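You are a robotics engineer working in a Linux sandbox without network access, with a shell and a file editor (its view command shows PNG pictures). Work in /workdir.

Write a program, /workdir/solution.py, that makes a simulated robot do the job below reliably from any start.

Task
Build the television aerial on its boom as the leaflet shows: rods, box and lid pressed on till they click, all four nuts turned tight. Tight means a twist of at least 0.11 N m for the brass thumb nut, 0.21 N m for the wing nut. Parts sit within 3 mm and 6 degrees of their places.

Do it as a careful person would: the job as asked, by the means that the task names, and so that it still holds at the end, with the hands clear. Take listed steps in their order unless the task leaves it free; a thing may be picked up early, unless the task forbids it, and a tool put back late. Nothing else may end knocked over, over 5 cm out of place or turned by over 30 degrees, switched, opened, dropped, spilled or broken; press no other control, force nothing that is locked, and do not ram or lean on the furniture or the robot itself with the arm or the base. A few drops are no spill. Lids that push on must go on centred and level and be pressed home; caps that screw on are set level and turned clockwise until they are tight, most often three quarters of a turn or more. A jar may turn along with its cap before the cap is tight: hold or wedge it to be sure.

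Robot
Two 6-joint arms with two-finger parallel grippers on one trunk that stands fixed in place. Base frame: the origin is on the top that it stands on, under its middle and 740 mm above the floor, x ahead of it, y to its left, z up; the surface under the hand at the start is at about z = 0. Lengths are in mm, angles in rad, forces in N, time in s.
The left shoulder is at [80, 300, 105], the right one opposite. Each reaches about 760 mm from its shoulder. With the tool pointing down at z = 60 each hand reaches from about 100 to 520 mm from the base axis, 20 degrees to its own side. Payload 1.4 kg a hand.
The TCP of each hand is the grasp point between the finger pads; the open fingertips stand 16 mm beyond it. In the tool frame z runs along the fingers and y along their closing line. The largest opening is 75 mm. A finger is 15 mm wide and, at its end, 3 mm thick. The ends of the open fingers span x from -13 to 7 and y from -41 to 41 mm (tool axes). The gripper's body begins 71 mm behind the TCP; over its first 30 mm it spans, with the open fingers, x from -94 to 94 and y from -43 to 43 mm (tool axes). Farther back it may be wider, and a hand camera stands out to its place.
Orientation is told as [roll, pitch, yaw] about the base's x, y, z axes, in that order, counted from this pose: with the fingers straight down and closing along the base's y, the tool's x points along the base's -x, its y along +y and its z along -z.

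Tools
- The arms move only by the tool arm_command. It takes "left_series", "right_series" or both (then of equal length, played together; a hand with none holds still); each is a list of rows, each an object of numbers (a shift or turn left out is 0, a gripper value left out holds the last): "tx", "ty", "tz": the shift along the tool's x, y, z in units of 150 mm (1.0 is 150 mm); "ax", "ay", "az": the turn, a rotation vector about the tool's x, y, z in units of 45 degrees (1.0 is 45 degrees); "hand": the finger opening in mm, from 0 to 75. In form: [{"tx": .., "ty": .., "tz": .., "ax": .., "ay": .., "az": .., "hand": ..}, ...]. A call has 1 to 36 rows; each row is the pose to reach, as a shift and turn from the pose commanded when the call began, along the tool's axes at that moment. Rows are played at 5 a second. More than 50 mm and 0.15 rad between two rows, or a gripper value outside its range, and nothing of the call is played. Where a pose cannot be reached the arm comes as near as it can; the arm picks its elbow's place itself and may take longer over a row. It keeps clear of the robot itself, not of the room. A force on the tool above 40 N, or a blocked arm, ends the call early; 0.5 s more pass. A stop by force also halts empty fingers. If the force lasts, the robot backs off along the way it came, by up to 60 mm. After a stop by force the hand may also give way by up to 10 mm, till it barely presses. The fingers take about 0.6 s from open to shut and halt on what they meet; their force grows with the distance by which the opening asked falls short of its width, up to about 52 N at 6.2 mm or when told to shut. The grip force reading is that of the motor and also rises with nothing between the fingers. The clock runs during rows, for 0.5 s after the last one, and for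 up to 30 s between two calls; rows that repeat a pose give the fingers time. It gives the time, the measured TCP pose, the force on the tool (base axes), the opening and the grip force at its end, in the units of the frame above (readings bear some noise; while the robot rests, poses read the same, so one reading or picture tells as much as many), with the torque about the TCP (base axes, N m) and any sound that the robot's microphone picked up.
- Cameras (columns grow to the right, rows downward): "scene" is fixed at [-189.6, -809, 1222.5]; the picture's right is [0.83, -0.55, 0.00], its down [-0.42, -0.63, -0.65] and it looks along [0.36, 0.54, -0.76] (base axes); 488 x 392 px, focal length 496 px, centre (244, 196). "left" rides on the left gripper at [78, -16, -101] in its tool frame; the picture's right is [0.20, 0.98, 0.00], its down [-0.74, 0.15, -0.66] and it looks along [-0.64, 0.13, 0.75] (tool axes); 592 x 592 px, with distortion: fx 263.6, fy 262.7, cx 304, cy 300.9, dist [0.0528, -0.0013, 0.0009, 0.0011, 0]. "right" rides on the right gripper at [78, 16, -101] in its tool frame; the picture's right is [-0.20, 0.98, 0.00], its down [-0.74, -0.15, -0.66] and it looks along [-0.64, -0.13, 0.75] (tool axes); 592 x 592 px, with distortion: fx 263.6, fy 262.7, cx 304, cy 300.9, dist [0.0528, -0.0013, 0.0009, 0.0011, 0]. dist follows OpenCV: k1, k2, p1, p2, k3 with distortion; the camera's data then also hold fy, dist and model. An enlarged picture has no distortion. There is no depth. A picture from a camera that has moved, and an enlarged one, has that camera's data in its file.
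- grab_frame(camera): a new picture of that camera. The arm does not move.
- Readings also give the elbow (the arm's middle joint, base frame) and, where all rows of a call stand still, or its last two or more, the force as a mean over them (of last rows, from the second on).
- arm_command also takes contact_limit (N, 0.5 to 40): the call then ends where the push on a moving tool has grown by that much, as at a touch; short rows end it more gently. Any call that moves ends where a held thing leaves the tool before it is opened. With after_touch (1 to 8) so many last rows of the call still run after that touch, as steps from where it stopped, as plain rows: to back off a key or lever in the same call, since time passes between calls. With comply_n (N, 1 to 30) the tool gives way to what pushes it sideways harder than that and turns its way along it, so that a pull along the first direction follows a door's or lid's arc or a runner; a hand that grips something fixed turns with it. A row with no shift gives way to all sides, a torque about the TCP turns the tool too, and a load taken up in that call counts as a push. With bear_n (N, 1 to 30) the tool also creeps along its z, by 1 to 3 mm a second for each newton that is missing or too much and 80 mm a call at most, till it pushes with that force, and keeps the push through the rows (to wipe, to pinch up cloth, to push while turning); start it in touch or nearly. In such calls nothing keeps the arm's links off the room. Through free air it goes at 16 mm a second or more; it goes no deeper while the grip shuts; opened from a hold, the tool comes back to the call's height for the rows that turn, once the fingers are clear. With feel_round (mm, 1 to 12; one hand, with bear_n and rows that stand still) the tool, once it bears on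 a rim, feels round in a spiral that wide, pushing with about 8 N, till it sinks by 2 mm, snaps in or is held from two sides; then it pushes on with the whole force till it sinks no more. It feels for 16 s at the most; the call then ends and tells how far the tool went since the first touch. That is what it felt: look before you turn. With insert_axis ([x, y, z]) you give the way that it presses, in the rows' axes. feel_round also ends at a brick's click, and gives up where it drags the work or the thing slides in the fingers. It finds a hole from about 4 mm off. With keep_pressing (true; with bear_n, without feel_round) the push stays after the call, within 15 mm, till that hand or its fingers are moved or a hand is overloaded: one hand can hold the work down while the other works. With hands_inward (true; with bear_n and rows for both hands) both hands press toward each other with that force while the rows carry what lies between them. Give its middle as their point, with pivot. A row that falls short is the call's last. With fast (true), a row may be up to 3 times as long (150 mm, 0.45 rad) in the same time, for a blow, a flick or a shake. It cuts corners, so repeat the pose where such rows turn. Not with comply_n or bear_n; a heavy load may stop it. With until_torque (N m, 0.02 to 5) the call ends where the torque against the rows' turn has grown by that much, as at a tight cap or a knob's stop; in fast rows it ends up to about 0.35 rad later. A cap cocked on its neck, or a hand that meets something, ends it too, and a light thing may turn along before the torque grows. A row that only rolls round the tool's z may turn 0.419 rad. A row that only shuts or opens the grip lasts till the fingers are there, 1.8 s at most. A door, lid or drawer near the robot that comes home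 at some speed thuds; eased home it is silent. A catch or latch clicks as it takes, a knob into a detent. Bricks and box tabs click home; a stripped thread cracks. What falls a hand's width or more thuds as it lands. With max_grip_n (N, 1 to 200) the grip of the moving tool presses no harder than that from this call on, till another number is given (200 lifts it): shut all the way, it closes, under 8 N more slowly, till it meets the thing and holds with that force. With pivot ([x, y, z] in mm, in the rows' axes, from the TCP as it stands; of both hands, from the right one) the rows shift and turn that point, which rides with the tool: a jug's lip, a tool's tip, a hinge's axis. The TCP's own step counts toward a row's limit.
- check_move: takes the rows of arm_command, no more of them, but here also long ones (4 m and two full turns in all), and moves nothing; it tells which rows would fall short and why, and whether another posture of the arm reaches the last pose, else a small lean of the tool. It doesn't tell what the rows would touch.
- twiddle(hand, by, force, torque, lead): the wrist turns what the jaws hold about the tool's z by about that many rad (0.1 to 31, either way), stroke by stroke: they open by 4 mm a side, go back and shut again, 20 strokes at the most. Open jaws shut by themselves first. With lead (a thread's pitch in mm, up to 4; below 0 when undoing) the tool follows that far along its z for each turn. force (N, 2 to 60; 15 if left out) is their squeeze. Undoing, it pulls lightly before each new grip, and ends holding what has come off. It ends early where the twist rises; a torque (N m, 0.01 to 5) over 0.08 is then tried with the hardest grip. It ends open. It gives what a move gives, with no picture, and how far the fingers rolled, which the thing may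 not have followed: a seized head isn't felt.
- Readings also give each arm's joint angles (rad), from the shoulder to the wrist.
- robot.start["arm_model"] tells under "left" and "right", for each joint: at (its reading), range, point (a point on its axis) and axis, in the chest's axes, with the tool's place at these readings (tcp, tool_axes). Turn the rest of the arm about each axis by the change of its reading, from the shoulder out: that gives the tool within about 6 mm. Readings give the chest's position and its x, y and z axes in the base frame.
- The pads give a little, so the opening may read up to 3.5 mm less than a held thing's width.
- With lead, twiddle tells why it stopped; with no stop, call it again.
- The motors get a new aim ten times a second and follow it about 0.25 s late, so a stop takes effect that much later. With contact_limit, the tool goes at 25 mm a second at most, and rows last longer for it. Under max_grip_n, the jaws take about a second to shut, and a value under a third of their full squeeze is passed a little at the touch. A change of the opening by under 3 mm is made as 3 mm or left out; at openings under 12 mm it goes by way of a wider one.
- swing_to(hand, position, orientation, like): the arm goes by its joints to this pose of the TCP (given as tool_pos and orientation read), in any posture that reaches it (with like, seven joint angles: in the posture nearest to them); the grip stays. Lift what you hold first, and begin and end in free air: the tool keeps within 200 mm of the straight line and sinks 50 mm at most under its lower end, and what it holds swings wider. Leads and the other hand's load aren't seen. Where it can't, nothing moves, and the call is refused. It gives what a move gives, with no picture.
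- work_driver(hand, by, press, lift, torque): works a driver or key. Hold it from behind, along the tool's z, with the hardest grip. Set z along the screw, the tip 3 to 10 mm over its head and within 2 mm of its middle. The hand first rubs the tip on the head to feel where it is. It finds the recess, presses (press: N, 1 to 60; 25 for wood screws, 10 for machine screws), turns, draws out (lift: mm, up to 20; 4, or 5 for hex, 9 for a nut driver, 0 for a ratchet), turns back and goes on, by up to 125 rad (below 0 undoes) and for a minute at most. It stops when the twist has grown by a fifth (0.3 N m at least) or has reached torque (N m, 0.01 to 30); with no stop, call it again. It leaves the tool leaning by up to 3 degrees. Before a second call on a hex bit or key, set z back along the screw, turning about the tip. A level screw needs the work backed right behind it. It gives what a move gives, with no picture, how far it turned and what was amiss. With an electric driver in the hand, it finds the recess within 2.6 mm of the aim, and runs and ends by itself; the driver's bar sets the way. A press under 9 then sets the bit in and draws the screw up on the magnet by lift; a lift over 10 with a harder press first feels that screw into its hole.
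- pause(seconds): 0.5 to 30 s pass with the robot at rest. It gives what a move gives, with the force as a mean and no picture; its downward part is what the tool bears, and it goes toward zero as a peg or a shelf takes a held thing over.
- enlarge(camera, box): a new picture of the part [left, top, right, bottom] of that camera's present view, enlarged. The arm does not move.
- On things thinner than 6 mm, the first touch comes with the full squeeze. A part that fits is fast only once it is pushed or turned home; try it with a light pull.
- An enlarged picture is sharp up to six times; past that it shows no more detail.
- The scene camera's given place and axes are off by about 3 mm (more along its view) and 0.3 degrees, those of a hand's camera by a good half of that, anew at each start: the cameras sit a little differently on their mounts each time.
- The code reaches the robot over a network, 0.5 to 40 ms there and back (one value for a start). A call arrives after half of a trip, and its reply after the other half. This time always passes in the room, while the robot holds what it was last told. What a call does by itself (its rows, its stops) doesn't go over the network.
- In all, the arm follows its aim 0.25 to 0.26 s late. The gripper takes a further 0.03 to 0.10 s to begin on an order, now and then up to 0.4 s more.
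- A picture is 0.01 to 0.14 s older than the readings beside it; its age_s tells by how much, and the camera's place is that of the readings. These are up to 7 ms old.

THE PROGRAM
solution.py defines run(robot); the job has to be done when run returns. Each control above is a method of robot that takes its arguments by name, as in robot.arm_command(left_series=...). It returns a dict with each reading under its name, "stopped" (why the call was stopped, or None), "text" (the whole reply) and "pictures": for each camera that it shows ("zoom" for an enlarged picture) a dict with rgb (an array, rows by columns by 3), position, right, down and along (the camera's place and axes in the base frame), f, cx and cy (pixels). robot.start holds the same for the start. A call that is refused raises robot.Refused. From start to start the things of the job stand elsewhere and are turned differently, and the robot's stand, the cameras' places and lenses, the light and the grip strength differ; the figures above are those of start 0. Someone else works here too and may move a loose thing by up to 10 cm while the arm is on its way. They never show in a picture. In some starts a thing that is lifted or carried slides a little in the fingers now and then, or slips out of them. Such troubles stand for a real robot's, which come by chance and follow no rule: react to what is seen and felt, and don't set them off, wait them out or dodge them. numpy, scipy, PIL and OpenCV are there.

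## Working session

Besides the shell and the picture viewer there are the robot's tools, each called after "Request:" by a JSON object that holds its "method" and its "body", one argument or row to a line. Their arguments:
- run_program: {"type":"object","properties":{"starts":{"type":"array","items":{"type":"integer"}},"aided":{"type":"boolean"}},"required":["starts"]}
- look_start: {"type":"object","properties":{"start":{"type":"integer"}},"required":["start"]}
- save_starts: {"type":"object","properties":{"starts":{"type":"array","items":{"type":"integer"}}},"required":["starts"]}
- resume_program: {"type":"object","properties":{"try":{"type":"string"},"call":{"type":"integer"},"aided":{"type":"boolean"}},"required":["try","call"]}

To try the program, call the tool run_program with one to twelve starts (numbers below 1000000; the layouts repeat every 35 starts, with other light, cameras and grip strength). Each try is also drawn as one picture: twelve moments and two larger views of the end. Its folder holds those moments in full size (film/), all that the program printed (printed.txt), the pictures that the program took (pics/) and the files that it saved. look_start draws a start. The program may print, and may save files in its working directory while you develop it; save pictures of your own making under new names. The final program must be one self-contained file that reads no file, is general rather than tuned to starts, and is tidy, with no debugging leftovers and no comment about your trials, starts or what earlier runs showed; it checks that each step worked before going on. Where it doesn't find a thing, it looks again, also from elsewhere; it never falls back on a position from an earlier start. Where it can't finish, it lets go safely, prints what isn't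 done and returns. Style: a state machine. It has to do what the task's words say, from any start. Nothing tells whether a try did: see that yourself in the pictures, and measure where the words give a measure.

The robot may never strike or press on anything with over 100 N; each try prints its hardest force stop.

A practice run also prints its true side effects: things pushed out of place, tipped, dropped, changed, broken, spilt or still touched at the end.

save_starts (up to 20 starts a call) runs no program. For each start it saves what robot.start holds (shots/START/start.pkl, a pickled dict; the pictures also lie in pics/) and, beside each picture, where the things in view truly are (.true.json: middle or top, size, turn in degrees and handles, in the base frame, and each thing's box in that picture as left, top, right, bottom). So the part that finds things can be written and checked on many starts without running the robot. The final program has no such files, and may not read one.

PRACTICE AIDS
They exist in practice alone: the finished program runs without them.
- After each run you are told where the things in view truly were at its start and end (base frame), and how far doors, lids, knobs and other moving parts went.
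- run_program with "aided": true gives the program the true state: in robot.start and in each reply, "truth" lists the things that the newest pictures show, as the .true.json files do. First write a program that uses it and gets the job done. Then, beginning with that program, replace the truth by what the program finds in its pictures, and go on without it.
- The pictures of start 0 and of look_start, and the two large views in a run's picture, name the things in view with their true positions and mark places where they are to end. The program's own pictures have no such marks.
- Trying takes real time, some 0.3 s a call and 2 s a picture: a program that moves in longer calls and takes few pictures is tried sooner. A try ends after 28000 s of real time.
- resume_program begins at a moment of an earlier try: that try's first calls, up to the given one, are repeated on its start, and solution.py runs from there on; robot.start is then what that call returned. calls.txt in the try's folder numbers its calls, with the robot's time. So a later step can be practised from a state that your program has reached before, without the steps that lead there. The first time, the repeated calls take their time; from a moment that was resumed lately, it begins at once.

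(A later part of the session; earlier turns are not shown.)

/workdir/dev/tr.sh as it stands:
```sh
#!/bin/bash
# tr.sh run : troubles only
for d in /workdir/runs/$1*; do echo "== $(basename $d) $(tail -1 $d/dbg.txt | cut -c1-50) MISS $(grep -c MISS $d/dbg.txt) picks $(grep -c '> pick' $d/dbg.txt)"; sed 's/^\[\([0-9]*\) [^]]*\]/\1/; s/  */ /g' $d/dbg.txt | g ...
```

Request:
{"method": "run_program", "body": {
  "starts": [31,28,58,42,50,70,71,73,78,82,54,74],
  "aided": false
}}

```text
start 31: the program ran to its end; ended at 3503 s after 2119 calls; force stops 0; side effects: none; picture: runs/049_start31/film.png
truly, at the start (base frame, mm): folded dipole middle [355.0, 668.0, 20.0], turned -90.0 degrees; matching board middle [261.0, 579.0, 7.0], turned 145.0 degrees; mast clamp block middle [460.0, 602.0, 11.0], turned -167.0 degrees; mast clamp strap middle [388.0, 576.0, 8.0], turned -100.0 degrees; short aerial rod middle [333.0, -76.0, 14.0], turned 17.0 degrees; short aerial rod middle [404.0, -55.0, 8.0], turned 6.0 degrees; short aerial rod middle [116.0, -113.0, 8.0], turned 7.0 degrees; short aerial rod middle [111.0, 119.0, 8.0], turned -162.0 degrees; short aerial rod middle [499.0, -115.0, 8.0], turned 4.0 degrees; short aerial rod middle [609.0, -112.0, 8.0], turned -144.0 degrees; short aerial rod middle [536.0, 43.0, 8.0], turned -104.0 degrees; short aerial rod middle [381.0, 95.0, 8.0], turned 174.0 degrees; long reflector rod middle [371.0, 782.0, 8.0], turned -59.0 degrees; junction box base middle [487.0, 421.0, 19.0], turned -30.0 degrees; brass thumb nut middle [442.0, 307.0, 9.0], turned 163.0 degrees; junction box lid middle [240.0, 438.0, 18.0], turned -20.0 degrees
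truly, at the end (base frame, mm): folded dipole middle [330.0, 430.0, 45.0], turned -91.0 degrees; mast clamp block middle [330.0, 557.0, 42.0], turned -90.0 degrees; mast clamp strap middle [329.0, 556.0, 61.0], turned -90.0 degrees; short aerial rod middle [330.0, 188.0, 34.0], turned 90.0 degrees; short aerial rod middle [330.0, 231.0, 34.0], turned 91.0 degrees; short aerial rod middle [330.0, 102.0, 34.0], turned 91.0 degrees; short aerial rod middle [330.0, 317.0, 34.0], turned 90.0 degrees; short aerial rod middle [330.0, 145.0, 34.0], turned -90.0 degrees; short aerial rod middle [330.0, 59.0, 34.0], turned 90.0 degrees; short aerial rod middle [330.0, 274.0, 34.0], turned -90.0 degrees; long reflector rod middle [330.0, 491.0, 34.0], turned 91.0 degrees; junction box lid middle [330.0, 412.0, 53.0], turned -90.0 degrees
done 19 of 19; cpu 191

start 28: the program ran to its end; ended at 3480 s after 2172 calls; force stops 0; side effects: none; picture: runs/049_start28/film.png
truly, at the start (base frame, mm): folded dipole middle [223.0, -94.0, 11.0], turned -167.0 degrees; matching board middle [511.0, -345.0, 7.0], turned -70.0 degrees; mast clamp block middle [501.0, -94.0, 11.0], turned 86.0 degrees; mast clamp strap middle [499.0, 209.0, 8.0], turned -122.0 degrees; short aerial rod middle [192.0, -599.0, 8.0], turned -98.0 degrees; short aerial rod middle [124.0, -479.0, 8.0], turned 87.0 degrees; short aerial rod middle [486.0, -437.0, 8.0], turned -110.0 degrees; short aerial rod middle [393.0, -553.0, 8.0], turned 131.0 degrees; short aerial rod middle [534.0, -629.0, 8.0], turned -148.0 degrees; short aerial rod middle [299.0, -567.0, 8.0], turned -172.0 degrees; short aerial rod middle [215.0, -355.0, 8.0], turned 151.0 degrees; short aerial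 rod middle [495.0, -240.0, 8.0], turned 166.0 degrees; long reflector rod middle [335.0, 288.0, 8.0], turned 37.0 degrees; junction box base middle [485.0, 5.0, 19.0], turned 58.0 degrees; brass thumb nut middle [386.0, -232.0, 9.0], turned -70.0 degrees; brass thumb nut middle [446.0, -97.0, 9.0], turned -102.0 degrees
truly, at the end (base frame, mm): folded dipole middle [329.0, -70.0, 45.0], turned -91.0 degrees; mast clamp block middle [330.0, 58.0, 42.0], turned 90.0 degrees; mast clamp strap middle [330.0, 56.0, 61.0], turned -90.0 degrees; short aerial rod middle [330.0, -398.0, 34.0], turned 89.0 degrees; short aerial rod middle [330.0, -355.0, 34.0], turned -90.0 degrees; short aerial rod middle [330.0, -441.0, 34.0], turned -91.0 degrees; short aerial rod middle [330.0, -312.0, 34.0], turned -90.0 degrees; short aerial rod middle [330.0, -140.0, 34.0], turned -90.0 degrees; long reflector rod middle [330.0, -9.0, 34.0], turned 90.0 degrees; junction box base middle [330.0, -88.0, 39.0], turned 90.0 degrees; junction box lid middle [330.0, -88.0, 53.0], turned -90.0 degrees; wing nut middle [330.0, 83.0, 68.0], turned 131.0 degrees; wing nut middle [330.0, 31.0, 68.0], turned 45.0 degrees; burnt light plate middle [255.0, 610.0, 7.0], turned -90.0 degrees; new light plate middle [255.0, 700.0, 7.0], turned -90.0 degrees; yellow plug-in module middle [287.0, -772.0, 32.0], turned -90.0 degrees
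done 19 of 19; cpu 174

start 58: the program ran to its end; ended at 2859 s after 1561 calls; force stops 0; side effects: none; picture: runs/049_start58/film.png
truly, at the start (base frame, mm): folded dipole middle [428.0, 458.0, 11.0], turned 7.0 degrees; matching board middle [332.0, 495.0, 7.0], turned 152.0 degrees; mast clamp block middle [425.0, 717.0, 11.0], turned -89.0 degrees; mast clamp strap middle [500.0, 604.0, 8.0], turned -2.0 degrees; short aerial rod middle [126.0, -56.0, 8.0], turned 151.0 degrees; short aerial rod middle [106.0, -167.0, 8.0], turned 92.0 degrees; short aerial rod middle [44.0, 169.0, 8.0], turned -69.0 degrees; short aerial rod middle [515.0, -175.0, 8.0], turned -178.0 degrees; short aerial rod middle [297.0, -121.0, 8.0], turned -81.0 degrees; short aerial rod middle [413.0, 55.0, 8.0], turned -12.0 degrees; short aerial rod middle [568.0, -60.0, 8.0], turned -85.0 degrees; short aerial rod middle [403.0, 267.0, 8.0], turned -93.0 degrees; long reflector rod middle [167.0, 656.0, 8.0], turned 14.0 degrees; junction box base middle [339.0, 810.0, 19.0], turned -18.0 degrees; brass thumb nut middle [168.0, 261.0, 9.0], turned 155.0 degrees; junction box lid middle [615.0, 567.0, 18.0], turned -130.0 degrees
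truly, at the end (base frame, mm): folded dipole middle [280.0, 380.0, 45.0], turned -91.0 degrees; mast clamp block middle [279.0, 507.0, 42.0], turned -90.0 degrees; mast clamp strap middle [279.0, 506.0, 61.0], turned 90.0 degrees; short aerial rod middle [126.0, -56.0, 8.0], turned 151.0 degrees; short aerial rod middle [106.0, -167.0, 8.0], turned 92.0 degrees; short aerial rod middle [1.0, 164.0, 8.0], turned -82.0 degrees; short aerial rod middle [515.0, -175.0, 8.0], turned -178.0 degrees; short aerial rod middle [297.0, -121.0, 8.0], turned -81.0 degrees; short aerial rod middle [280.0, 267.0, 34.0], turned -89.0 degrees; short aerial rod middle [568.0, -60.0, 8.0], turned -85.0 degrees; short aerial rod middle [280.0, 310.0, 34.0], turned -90.0 degrees; long reflector rod middle [280.0, 441.0, 34.0], turned 91.0 degrees; junction box lid middle [280.0, 362.0, 53.0], turned 90.0 degrees; yellow plug-in module middle [237.0, -322.0, 32.0], turned -90.0 degrees; green plug-in module middle [357.0, -408.0, 32.0], turned -90.0 degrees
done 13 of 19; cpu 178

start 42: the program ran to its end; ended at 3239 s after 1895 calls; force stops 0; side effects: none; picture: runs/049_start42/film.png
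truly, at the start (base frame, mm): folded dipole middle [541.0, 442.0, 11.0], turned 7.0 degrees; matching board middle [659.0, 347.0, 7.0], turned 2.0 degrees; mast clamp block middle [738.0, 383.0, 11.0], turned -31.0 degrees; mast clamp strap middle [450.0, 514.0, 8.0], turned -57.0 degrees; short aerial rod middle [215.0, -247.0, 8.0], turned -2.0 degrees; short aerial rod middle [142.0, -397.0, 8.0], turned 112.0 degrees; short aerial rod middle [393.0, -297.0, 8.0], turned 4.0 degrees; short aerial rod middle [448.0, -445.0, 8.0], turned 24.0 degrees; short aerial rod middle [622.0, -295.0, 8.0], turned -77.0 degrees; short aerial rod middle [586.0, -382.0, 8.0], turned 73.0 degrees; short aerial rod middle [123.0, -103.0, 8.0], turned -16.0 degrees; short aerial rod middle [495.0, -187.0, 8.0], turned -71.0 degrees; long reflector rod middle [292.0, 425.0, 14.0], turned -62.0 degrees; junction box base middle [469.0, 248.0, 19.0], turned -131.0 degrees; brass thumb nut middle [463.0, 148.0, 9.0], turned -130.0 degrees; junction box lid middle [472.0, 47.0, 18.0], turned 167.0 degrees
truly, at the end (base frame, mm): folded dipole middle [330.0, 129.0, 45.0], turned -90.0 degrees; mast clamp block middle [330.0, 256.0, 42.0], turned -90.0 degrees; mast clamp strap middle [330.0, 257.0, 61.0], turned -90.0 degrees; short aerial rod middle [330.0, 17.0, 34.0], turned -90.0 degrees; short aerial rod middle [330.0, -69.0, 34.0], turned 90.0 degrees; short aerial rod middle [330.0, -26.0, 34.0], turned -90.0 degrees; short aerial rod middle [330.0, -112.0, 34.0], turned 90.0 degrees; short aerial rod middle [330.0, -198.0, 34.0], turned -90.0 degrees; short aerial rod middle [330.0, -155.0, 34.0], turned 90.0 degrees; short aerial rod middle [330.0, 60.0, 34.0], turned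 -90.0 degrees; short aerial rod middle [330.0, -241.0, 34.0], turned 90.0 degrees; long reflector rod middle [330.0, 191.0, 34.0], turned -90.0 degrees; junction box base middle [330.0, 112.0, 39.0], turned -90.0 degrees; junction box lid middle [330.0, 112.0, 53.0], turned -90.0 degrees; tuner module middle [287.0, -658.0, 31.0], turned -90.0 degrees; yellow plug-in module middle [287.0, -572.0, 32.0], turned -90.0 degrees
done 19 of 19; cpu 175

start 50: the program ran to its end; ended at 3060 s after 1870 calls; force stops 0; side effects: none; picture: runs/049_start50/film.png
truly, at the start (base frame, mm): folded dipole middle [355.0, 368.0, 20.0], turned -90.0 degrees; matching board middle [198.0, 39.0, 7.0], turned -177.0 degrees; mast clamp block middle [567.0, 265.0, 11.0], turned -155.0 degrees; mast clamp strap middle [515.0, 416.0, 8.0], turned 73.0 degrees; short aerial rod middle [184.0, -163.0, 8.0], turned 153.0 degrees; short aerial rod middle [259.0, -333.0, 8.0], turned 116.0 degrees; short aerial rod middle [368.0, -392.0, 14.0], turned -9.0 degrees; short aerial rod middle [431.0, -147.0, 8.0], turned -93.0 degrees; short aerial rod middle [226.0, -452.0, 8.0], turned 37.0 degrees; short aerial rod middle [505.0, -266.0, 8.0], turned 1.0 degrees; short aerial rod middle [435.0, -286.0, 8.0], turned 12.0 degrees; short aerial rod middle [459.0, -56.0, 8.0], turned 75.0 degrees; long reflector rod middle [414.0, 545.0, 8.0], turned 5.0 degrees; junction box base middle [647.0, 427.0, 19.0], turned 156.0 degrees; junction box lid middle [440.0, 165.0, 18.0], turned 150.0 degrees; wing nut middle [561.0, -288.0, 5.0], turned 48.0 degrees
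truly, at the end (base frame, mm): folded dipole middle [330.0, 130.0, 45.0], turned -90.0 degrees; mast clamp block middle [329.0, 257.0, 42.0], turned 90.0 degrees; mast clamp strap middle [329.0, 257.0, 61.0], turned 90.0 degrees; short aerial rod middle [330.0, -26.0, 34.0], turned -90.0 degrees; short aerial rod middle [330.0, -112.0, 34.0], turned 90.0 degrees; short aerial rod middle [330.0, -155.0, 34.0], turned -90.0 degrees; short aerial rod middle [330.0, 17.0, 34.0], turned -90.0 degrees; short aerial rod middle [330.0, -198.0, 34.0], turned -90.0 degrees; short aerial rod middle [330.0, -241.0, 34.0], turned -90.0 degrees; short aerial rod middle [330.0, -69.0, 34.0], turned 90.0 degrees; short aerial rod middle [330.0, 60.0, 34.0], turned 91.0 degrees; long reflector rod middle [330.0, 191.0, 34.0], turned 90.0 degrees; junction box base middle [330.0, 112.0, 39.0], turned 90.0 degrees; junction box lid middle [330.0, 112.0, 53.0], turned -90.0 degrees; wing nut middle [330.0, 231.0, 68.0], turned 156.0 degrees; yellow plug-in module middle [287.0, -572.0, 32.0], turned -90.0 degrees
done 19 of 19; cpu 162

start 70: the program ran to its end; ended at 3429 s after 2112 calls; force stops 0; side effects: none; picture: runs/049_start70/film.png
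truly, at the start (base frame, mm): folded dipole middle [476.0, 504.0, 11.0], turned -149.0 degrees; matching board middle [478.0, 52.0, 7.0], turned -87.0 degrees; mast clamp block middle [227.0, 440.0, 11.0], turned 176.0 degrees; mast clamp strap middle [687.0, 407.0, 8.0], turned 54.0 degrees; short aerial rod middle [195.0, -409.0, 8.0], turned 138.0 degrees; short aerial rod middle [196.0, -222.0, 8.0], turned -12.0 degrees; short aerial rod middle [444.0, -271.0, 8.0], turned 22.0 degrees; short aerial rod middle [582.0, -336.0, 8.0], turned 149.0 degrees; short aerial rod middle [331.0, -394.0, 8.0], turned 36.0 degrees; short aerial rod middle [587.0, -437.0, 8.0], turned -104.0 degrees; short aerial rod middle [184.0, 0.0, 8.0], turned -176.0 degrees; short aerial rod middle [416.0, -127.0, 8.0], turned -11.0 degrees; long reflector rod middle [160.0, 204.0, 8.0], turned -6.0 degrees; junction box base middle [457.0, 291.0, 19.0], turned -83.0 degrees; brass thumb nut middle [484.0, -77.0, 9.0], turned 167.0 degrees; junction box lid middle [494.0, 162.0, 18.0], turned 69.0 degrees
truly, at the end (base frame, mm): folded dipole middle [331.0, 130.0, 45.0], turned -92.0 degrees; mast clamp block middle [330.0, 257.0, 42.0], turned 90.0 degrees; mast clamp strap middle [330.0, 257.0, 61.0], turned -90.0 degrees; short aerial rod middle [330.0, -155.0, 34.0], turned -90.0 degrees; short aerial rod middle [330.0, -26.0, 34.0], turned -90.0 degrees; short aerial rod middle [330.0, -69.0, 34.0], turned 90.0 degrees; short aerial rod middle [330.0, -198.0, 34.0], turned 90.0 degrees; short aerial rod middle [330.0, -112.0, 34.0], turned 90.0 degrees; short aerial rod middle [330.0, -241.0, 34.0], turned -90.0 degrees; short aerial rod middle [330.0, 60.0, 34.0],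 turned -90.0 degrees; short aerial rod middle [330.0, 17.0, 34.0], turned 90.0 degrees; long reflector rod middle [330.0, 191.0, 34.0], turned 90.0 degrees; junction box lid middle [330.0, 112.0, 53.0], turned -90.0 degrees; tuner module middle [287.0, -658.0, 31.0], turned -90.0 degrees; yellow plug-in module middle [287.0, -572.0, 32.0], turned -90.0 degrees; red plug-in module middle [347.0, -658.0, 32.0], turned -90.0 degrees
done 19 of 19; cpu 183

start 71: the program ran to its end; ended at 3123 s after 1862 calls; force stops 0; side effects: none; picture: runs/049_start71/film.png
truly, at the start (base frame, mm): folded dipole middle [355.0, 268.0, 20.0], turned -90.0 degrees; matching board middle [397.0, 129.0, 7.0], turned 171.0 degrees; mast clamp block middle [693.0, 220.0, 11.0], turned 133.0 degrees; mast clamp strap middle [562.0, 336.0, 8.0], turned -155.0 degrees; short aerial rod middle [153.0, -482.0, 8.0], turned 157.0 degrees; short aerial rod middle [224.0, -335.0, 8.0], turned -160.0 degrees; short aerial rod middle [391.0, -170.0, 8.0], turned -2.0 degrees; short aerial rod middle [621.0, -460.0, 8.0], turned -56.0 degrees; short aerial rod middle [397.0, -395.0, 8.0], turned -155.0 degrees; short aerial rod middle [492.0, -436.0, 8.0], turned 1.0 degrees; short aerial rod middle [469.0, -157.0, 8.0], turned 171.0 degrees; short aerial rod middle [535.0, -163.0, 8.0], turned 4.0 degrees; long reflector rod middle [294.0, 397.0, 8.0], turned 83.0 degrees; junction box base middle [494.0, 96.0, 19.0], turned 4.0 degrees; brass thumb nut middle [139.0, -74.0, 9.0], turned -74.0 degrees; junction box lid middle [435.0, -41.0, 18.0], turned -68.0 degrees
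truly, at the end (base frame, mm): folded dipole middle [330.0, 30.0, 45.0], turned -92.0 degrees; mast clamp block middle [330.0, 156.0, 42.0], turned 90.0 degrees; mast clamp strap middle [330.0, 156.0, 61.0], turned 90.0 degrees; short aerial rod middle [330.0, -298.0, 34.0], turned -90.0 degrees; short aerial rod middle [330.0, -169.0, 34.0], turned -90.0 degrees; short aerial rod middle [330.0, -40.0, 34.0], turned 90.0 degrees; short aerial rod middle [330.0, -341.0, 34.0], turned 90.0 degrees; short aerial rod middle [330.0, -212.0, 34.0], turned -90.0 degrees; short aerial rod middle [330.0, -255.0, 34.0], turned 90.0 degrees; short aerial rod middle [330.0, -83.0, 34.0], turned -90.0 degrees; short aerial rod middle [330.0, -126.0, 34.0], turned 90.0 degrees; long reflector rod middle [330.0, 91.0, 34.0], turned -88.0 degrees; junction box lid middle [330.0, 12.0, 53.0], turned 90.0 degrees; wing nut middle [330.0, 183.0, 68.0], turned -33.0 degrees; wing nut middle [330.0, 131.0, 68.0], turned 135.0 degrees; tuner module middle [287.0, -758.0, 31.0], turned -90.0 degrees
done 19 of 19; cpu 158

start 73: the program ran to its end; ended at 3072 s after 1913 calls; force stops 0; side effects: none; picture: runs/049_start73/film.png
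truly, at the start (base frame, mm): folded dipole middle [485.0, 736.0, 11.0], turned -108.0 degrees; matching board middle [464.0, 370.0, 7.0], turned -105.0 degrees; mast clamp block middle [630.0, 640.0, 11.0], turned -5.0 degrees; mast clamp strap middle [246.0, 491.0, 8.0], turned 68.0 degrees; short aerial rod middle [421.0, 155.0, 8.0], turned 6.0 degrees; short aerial rod middle [109.0, -40.0, 8.0], turned -28.0 degrees; short aerial rod middle [154.0, 89.0, 8.0], turned 115.0 degrees; short aerial rod middle [377.0, -94.0, 8.0], turned 70.0 degrees; short aerial rod middle [580.0, -109.0, 8.0], turned -38.0 degrees; short aerial rod middle [369.0, -6.0, 8.0], turned -80.0 degrees; short aerial rod middle [242.0, 231.0, 8.0], turned -177.0 degrees; short aerial rod middle [511.0, 32.0, 14.0], turned -31.0 degrees; long reflector rod middle [168.0, 669.0, 8.0], turned -25.0 degrees; junction box base middle [421.0, 549.0, 19.0], turned 23.0 degrees; junction box lid middle [200.0, 374.0, 18.0], turned 91.0 degrees; wing nut middle [505.0, 522.0, 5.0], turned 179.0 degrees
truly, at the end (base frame, mm): folded dipole middle [330.0, 429.0, 45.0], turned -90.0 degrees; mast clamp block middle [330.0, 556.0, 42.0], turned 90.0 degrees; mast clamp strap middle [329.0, 556.0, 61.0], turned 90.0 degrees; short aerial rod middle [330.0, 317.0, 34.0], turned -90.0 degrees; short aerial rod middle [330.0, 102.0, 34.0], turned -90.0 degrees; short aerial rod middle [330.0, 274.0, 34.0], turned 90.0 degrees; short aerial rod middle [330.0, 145.0, 34.0], turned -90.0 degrees; short aerial rod middle [330.0, 59.0, 34.0], turned 90.0 degrees; short aerial rod middle [330.0, 231.0, 34.0], turned -90.0 degrees; short aerial rod middle [330.0, 360.0, 34.0], turned -90.0 degrees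; short aerial rod middle [330.0, 188.0, 34.0], turned -90.0 degrees; long reflector rod middle [330.0, 491.0, 34.0], turned -90.0 degrees; junction box lid middle [330.0, 412.0, 53.0], turned 90.0 degrees
done 19 of 19; cpu 167

start 78: the program ran to its end; ended at 3431 s after 1960 calls; force stops 0; side effects: none; picture: runs/049_start78/film.png
truly, at the start (base frame, mm): folded dipole middle [355.0, 168.0, 20.0], turned -90.0 degrees; mast clamp block middle [352.0, 291.0, 11.0], turned -2.0 degrees; mast clamp strap middle [446.0, 267.0, 8.0], turned 88.0 degrees; short aerial rod middle [77.0, -486.0, 8.0], turned -111.0 degrees; short aerial rod middle [379.0, -407.0, 8.0], turned -179.0 degrees; short aerial rod middle [326.0, -551.0, 8.0], turned 42.0 degrees; short aerial rod middle [407.0, -570.0, 14.0], turned -2.0 degrees; short aerial rod middle [456.0, -544.0, 8.0], turned 3.0 degrees; short aerial rod middle [167.0, -615.0, 8.0], turned -97.0 degrees; short aerial rod middle [196.0, -364.0, 8.0], turned -160.0 degrees; short aerial rod middle [427.0, -180.0, 8.0], turned -157.0 degrees; long reflector rod middle [237.0, -49.0, 8.0], turned 25.0 degrees; junction box base middle [530.0, 301.0, 19.0], turned -69.0 degrees; junction box lid middle [483.0, -353.0, 18.0], turned 115.0 degrees; yellow plug-in module middle [287.0, -772.0, 32.0], turned -90.0 degrees; white plug-in module middle [347.0, -772.0, 32.0], turned -90.0 degrees
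truly, at the end (base frame, mm): folded dipole middle [330.0, -70.0, 45.0], turned -91.0 degrees; mast clamp block middle [330.0, 56.0, 42.0], turned -90.0 degrees; mast clamp strap middle [330.0, 56.0, 61.0], turned 90.0 degrees; short aerial rod middle [330.0, -398.0, 34.0], turned -91.0 degrees; short aerial rod middle [330.0, -183.0, 34.0], turned -91.0 degrees; short aerial rod middle [330.0, -269.0, 34.0], turned -91.0 degrees; short aerial rod middle [330.0, -312.0, 34.0], turned 90.0 degrees; short aerial rod middle [330.0, -355.0, 34.0], turned -90.0 degrees; short aerial rod middle [330.0, -441.0, 34.0], turned -91.0 degrees; short aerial rod middle [330.0, -226.0, 34.0], turned -91.0 degrees; short aerial rod middle [330.0, -140.0, 34.0], turned -91.0 degrees; long reflector rod middle [330.0, -9.0, 34.0], turned 89.0 degrees; junction box base middle [330.0, -88.0, 39.0], turned 90.0 degrees; junction box lid middle [330.0, -88.0, 53.0], turned 90.0 degrees; wing nut middle [330.0, 31.0, 68.0], turned 121.0 degrees; wing nut middle [330.0, 83.0, 68.0], turned -51.0 degrees
done 19 of 19; cpu 180

start 82: the program ran to its end; ended at 3181 s after 1861 calls; force stops 0; side effects: none; picture: runs/049_start82/film.png
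truly, at the start (base frame, mm): folded dipole middle [194.0, 53.0, 11.0], turned 3.0 degrees; matching board middle [507.0, 20.0, 7.0], turned 47.0 degrees; mast clamp block middle [629.0, 308.0, 11.0], turned -157.0 degrees; mast clamp strap middle [471.0, 370.0, 8.0], turned -19.0 degrees; short aerial rod middle [119.0, -163.0, 8.0], turned -132.0 degrees; short aerial rod middle [247.0, -392.0, 8.0], turned 112.0 degrees; short aerial rod middle [348.0, -411.0, 14.0], turned -1.0 degrees; short aerial rod middle [406.0, -405.0, 14.0], turned 12.0 degrees; short aerial rod middle [598.0, -309.0, 8.0], turned 146.0 degrees; short aerial rod middle [489.0, -197.0, 8.0], turned -23.0 degrees; short aerial rod middle [262.0, -58.0, 8.0], turned -2.0 degrees; short aerial rod middle [470.0, -382.0, 8.0], turned -7.0 degrees; long reflector rod middle [247.0, 461.0, 8.0], turned -40.0 degrees; junction box base middle [519.0, 255.0, 19.0], turned -107.0 degrees; brass thumb nut middle [520.0, 93.0, 9.0], turned -107.0 degrees; brass thumb nut middle [532.0, -67.0, 9.0], turned 38.0 degrees
truly, at the end (base frame, mm): folded dipole middle [330.0, 129.0, 45.0], turned -91.0 degrees; mast clamp block middle [330.0, 256.0, 42.0], turned 90.0 degrees; mast clamp strap middle [330.0, 257.0, 61.0], turned -90.0 degrees; short aerial rod middle [330.0, -26.0, 34.0], turned -90.0 degrees; short aerial rod middle [330.0, -69.0, 34.0], turned 90.0 degrees; short aerial rod middle [330.0, -112.0, 34.0], turned -90.0 degrees; short aerial rod middle [330.0, -155.0, 34.0], turned 90.0 degrees; short aerial rod middle [330.0, -241.0, 34.0], turned -90.0 degrees; short aerial rod middle [330.0, 17.0, 34.0], turned -90.0 degrees; short aerial rod middle [330.0, 60.0, 34.0], turned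 -90.0 degrees; short aerial rod middle [330.0, -198.0, 34.0], turned -90.0 degrees; long reflector rod middle [330.0, 191.0, 34.0], turned -90.0 degrees; junction box lid middle [330.0, 112.0, 53.0], turned -90.0 degrees; wing nut middle [330.0, 283.0, 68.0], turned 176.0 degrees; wing nut middle [330.0, 231.0, 68.0], turned -16.0 degrees; yellow plug-in module middle [287.0, -572.0, 32.0], turned -90.0 degrees
done 19 of 19; cpu 170

start 54: the program ran to its end; ended at 3168 s after 1890 calls; force stops 0; side effects: none; picture: runs/049_start54/film.png
truly, at the start (base frame, mm): folded dipole middle [211.0, 235.0, 11.0], turned 18.0 degrees; matching board middle [238.0, 35.0, 7.0], turned 65.0 degrees; mast clamp block middle [419.0, 73.0, 11.0], turned -84.0 degrees; mast clamp strap middle [670.0, 281.0, 8.0], turned -128.0 degrees; short aerial rod middle [258.0, -485.0, 14.0], turned -11.0 degrees; short aerial rod middle [467.0, -434.0, 8.0], turned -164.0 degrees; short aerial rod middle [143.0, -172.0, 8.0], turned -118.0 degrees; short aerial rod middle [355.0, -458.0, 8.0], turned 47.0 degrees; short aerial rod middle [97.0, -520.0, 8.0], turned 108.0 degrees; short aerial rod middle [575.0, -508.0, 8.0], turned 127.0 degrees; short aerial rod middle [185.0, -298.0, 8.0], turned -13.0 degrees; short aerial rod middle [264.0, -86.0, 8.0], turned 30.0 degrees; long reflector rod middle [520.0, 207.0, 8.0], turned 2.0 degrees; junction box base middle [439.0, 301.0, 19.0], turned 85.0 degrees; brass thumb nut middle [577.0, 238.0, 9.0], turned -38.0 degrees; brass thumb nut middle [526.0, -180.0, 9.0], turned 39.0 degrees
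truly, at the end (base frame, mm): folded dipole middle [330.0, 31.0, 45.0], turned -91.0 degrees; short aerial rod middle [330.0, -341.0, 34.0], turned -90.0 degrees; short aerial rod middle [330.0, -298.0, 34.0], turned -90.0 degrees; short aerial rod middle [330.0, -126.0, 34.0], turned 90.0 degrees; long reflector rod middle [330.0, 91.0, 34.0], turned 89.0 degrees; yellow plug-in module middle [287.0, -672.0, 32.0], turned -90.0 degrees; burnt light plate middle [255.0, 710.0, 7.0], turned -90.0 degrees; tuner module middle [287.0, -758.0, 31.0], turned -90.0 degrees; white plug-in module middle [347.0, -672.0, 32.0], turned -90.0 degrees; red plug-in module middle [347.0, -758.0, 32.0], turned -90.0 degrees; blue plug-in module middle [407.0, -672.0, 32.0], turned -90.0 degrees; green plug-in module middle [407.0, -758.0, 32.0], turned -90.0 degrees
done 19 of 19; cpu 166

start 74: the program ran to its end; ended at 3435 s after 2060 calls; force stops 0; side effects: none; picture: runs/049_start74/film.png
truly, at the start (base frame, mm): folded dipole middle [193.0, 98.0, 11.0], turned -46.0 degrees; matching board middle [426.0, -19.0, 7.0], turned 29.0 degrees; mast clamp block middle [610.0, 104.0, 11.0], turned 12.0 degrees; mast clamp strap middle [466.0, 93.0, 8.0], turned -93.0 degrees; short aerial rod middle [559.0, -620.0, 8.0], turned -145.0 degrees; short aerial rod middle [163.0, -318.0, 8.0], turned -155.0 degrees; short aerial rod middle [72.0, -630.0, 8.0], turned -40.0 degrees; short aerial rod middle [489.0, -317.0, 8.0], turned -11.0 degrees; short aerial rod middle [406.0, -557.0, 8.0], turned 165.0 degrees; short aerial rod middle [220.0, -191.0, 8.0], turned 55.0 degrees; short aerial rod middle [387.0, -328.0, 8.0], turned -174.0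 degrees; long reflector rod middle [612.0, 308.0, 8.0], turned -172.0 degrees; junction box base middle [290.0, 283.0, 19.0], turned 4.0 degrees; brass thumb nut middle [460.0, -218.0, 9.0], turned 5.0 degrees; brass thumb nut middle [196.0, -70.0, 9.0], turned 14.0 degrees; junction box lid middle [481.0, -138.0, 18.0], turned 95.0 degrees
truly, at the end (base frame, mm): folded dipole middle [329.0, -70.0, 45.0], turned -90.0 degrees; mast clamp block middle [330.0, 56.0, 42.0], turned -90.0 degrees; mast clamp strap middle [329.0, 57.0, 61.0], turned 90.0 degrees; short aerial rod middle [330.0, -441.0, 34.0], turned -91.0 degrees; short aerial rod middle [330.0, -269.0, 34.0], turned -90.0 degrees; short aerial rod middle [330.0, -398.0, 34.0], turned -90.0 degrees; short aerial rod middle [330.0, -355.0, 34.0], turned -90.0 degrees; short aerial rod middle [330.0, -226.0, 34.0], turned -91.0 degrees; short aerial rod middle [330.0, -312.0, 34.0], turned -91.0 degrees; short aerial rod middle [330.0, -140.0, 34.0], turned -91.0 degrees; short aerial rod middle [330.0, -183.0, 34.0], turned -90.0 degrees; long reflector rod middle [330.0, -9.0, 34.0], turned -90.0 degrees; junction box lid middle [330.0, -88.0, 53.0], turned 90.0 degrees; yellow plug-in module middle [287.0, -772.0, 32.0], turned -90.0 degrees; white plug-in module middle [347.0, -772.0, 32.0], turned -90.0 degrees; tuner module middle [287.0, -858.0, 31.0], turned -90.0 degrees
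done 19 of 19; cpu 173
```

```bash
cd /workdir && dev/tr.sh 049 14
```

```text
== 049_start28 [2172 3480s r3985 c174] The aerial is built. MISS 0 picks 45
x2 1043 pick: a move with board was stopped:  held thing left tool|
== 049_start31 [2119 3503s r3750 c191] The aerial is built. MISS 1 picks 46
x4 292 pick: fingers did not shut on wing nut|x2 624 approach: there is no clear way|1202 fit: left arm was stopped on its way:  held thing left tool|2008 pick: fingers did not shut on rod|
== 049_start42 [1895 3239s r3859 c175] The aerial is built. MISS 0 picks 46
685 pick: a move with dipole was stopped:  held thing left tool|1744 pick: fingers did not shut on rod|
== 049_start50 [1870 3060s r3558 c162] The aerial is built. MISS 0 picks 36
1584 pick: a move with rod was stopped:  held thing left tool|
== 049_start54 [1890 3168s r3655 c166] The aerial is built. MISS 0 picks 44

== 049_start58 [1561 2859s r3179 c178] Not done: rod, rod, rod, r MISS 1 picks 29
773 pick: a move with board was stopped:  held thing left tool|x2 1452 approach: there is no clear way|x2 1469 pick: fingers met something at rod|x7 1488 approach: there is no clear way|
== 049_start70 [2112 3429s r3756 c183] The aerial is built. MISS 0 picks 49
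442 pick: fingers did not shut on wing nut|785 pick: a move with board was stopped:  held thing left tool|
== 049_start71 [1862 3123s r3547 c158] The aerial is built. MISS 0 picks 43
173 pick: fingers did not shut on clamp block|
== 049_start73 [1913 3072s r3525 c167] The aerial is built. MISS 0 picks 40
517 put_down: left arm was stopped on its way:  held thing left tool|574 pick: wing nut is no longer under hand|
== 049_start74 [2060 3435s r3849 c173] The aerial is built. MISS 0 picks 46
876 pick: fingers did not shut on board|1368 fit: reflector has slid too far in hand|
== 049_start78 [1960 3431s r3936 c180] The aerial is built. MISS 0 picks 44

== 049_start82 [1861 3181s r3711 c170] The aerial is built. MISS 1 picks 40
424 pick: fingers did not shut on wing nut|
```

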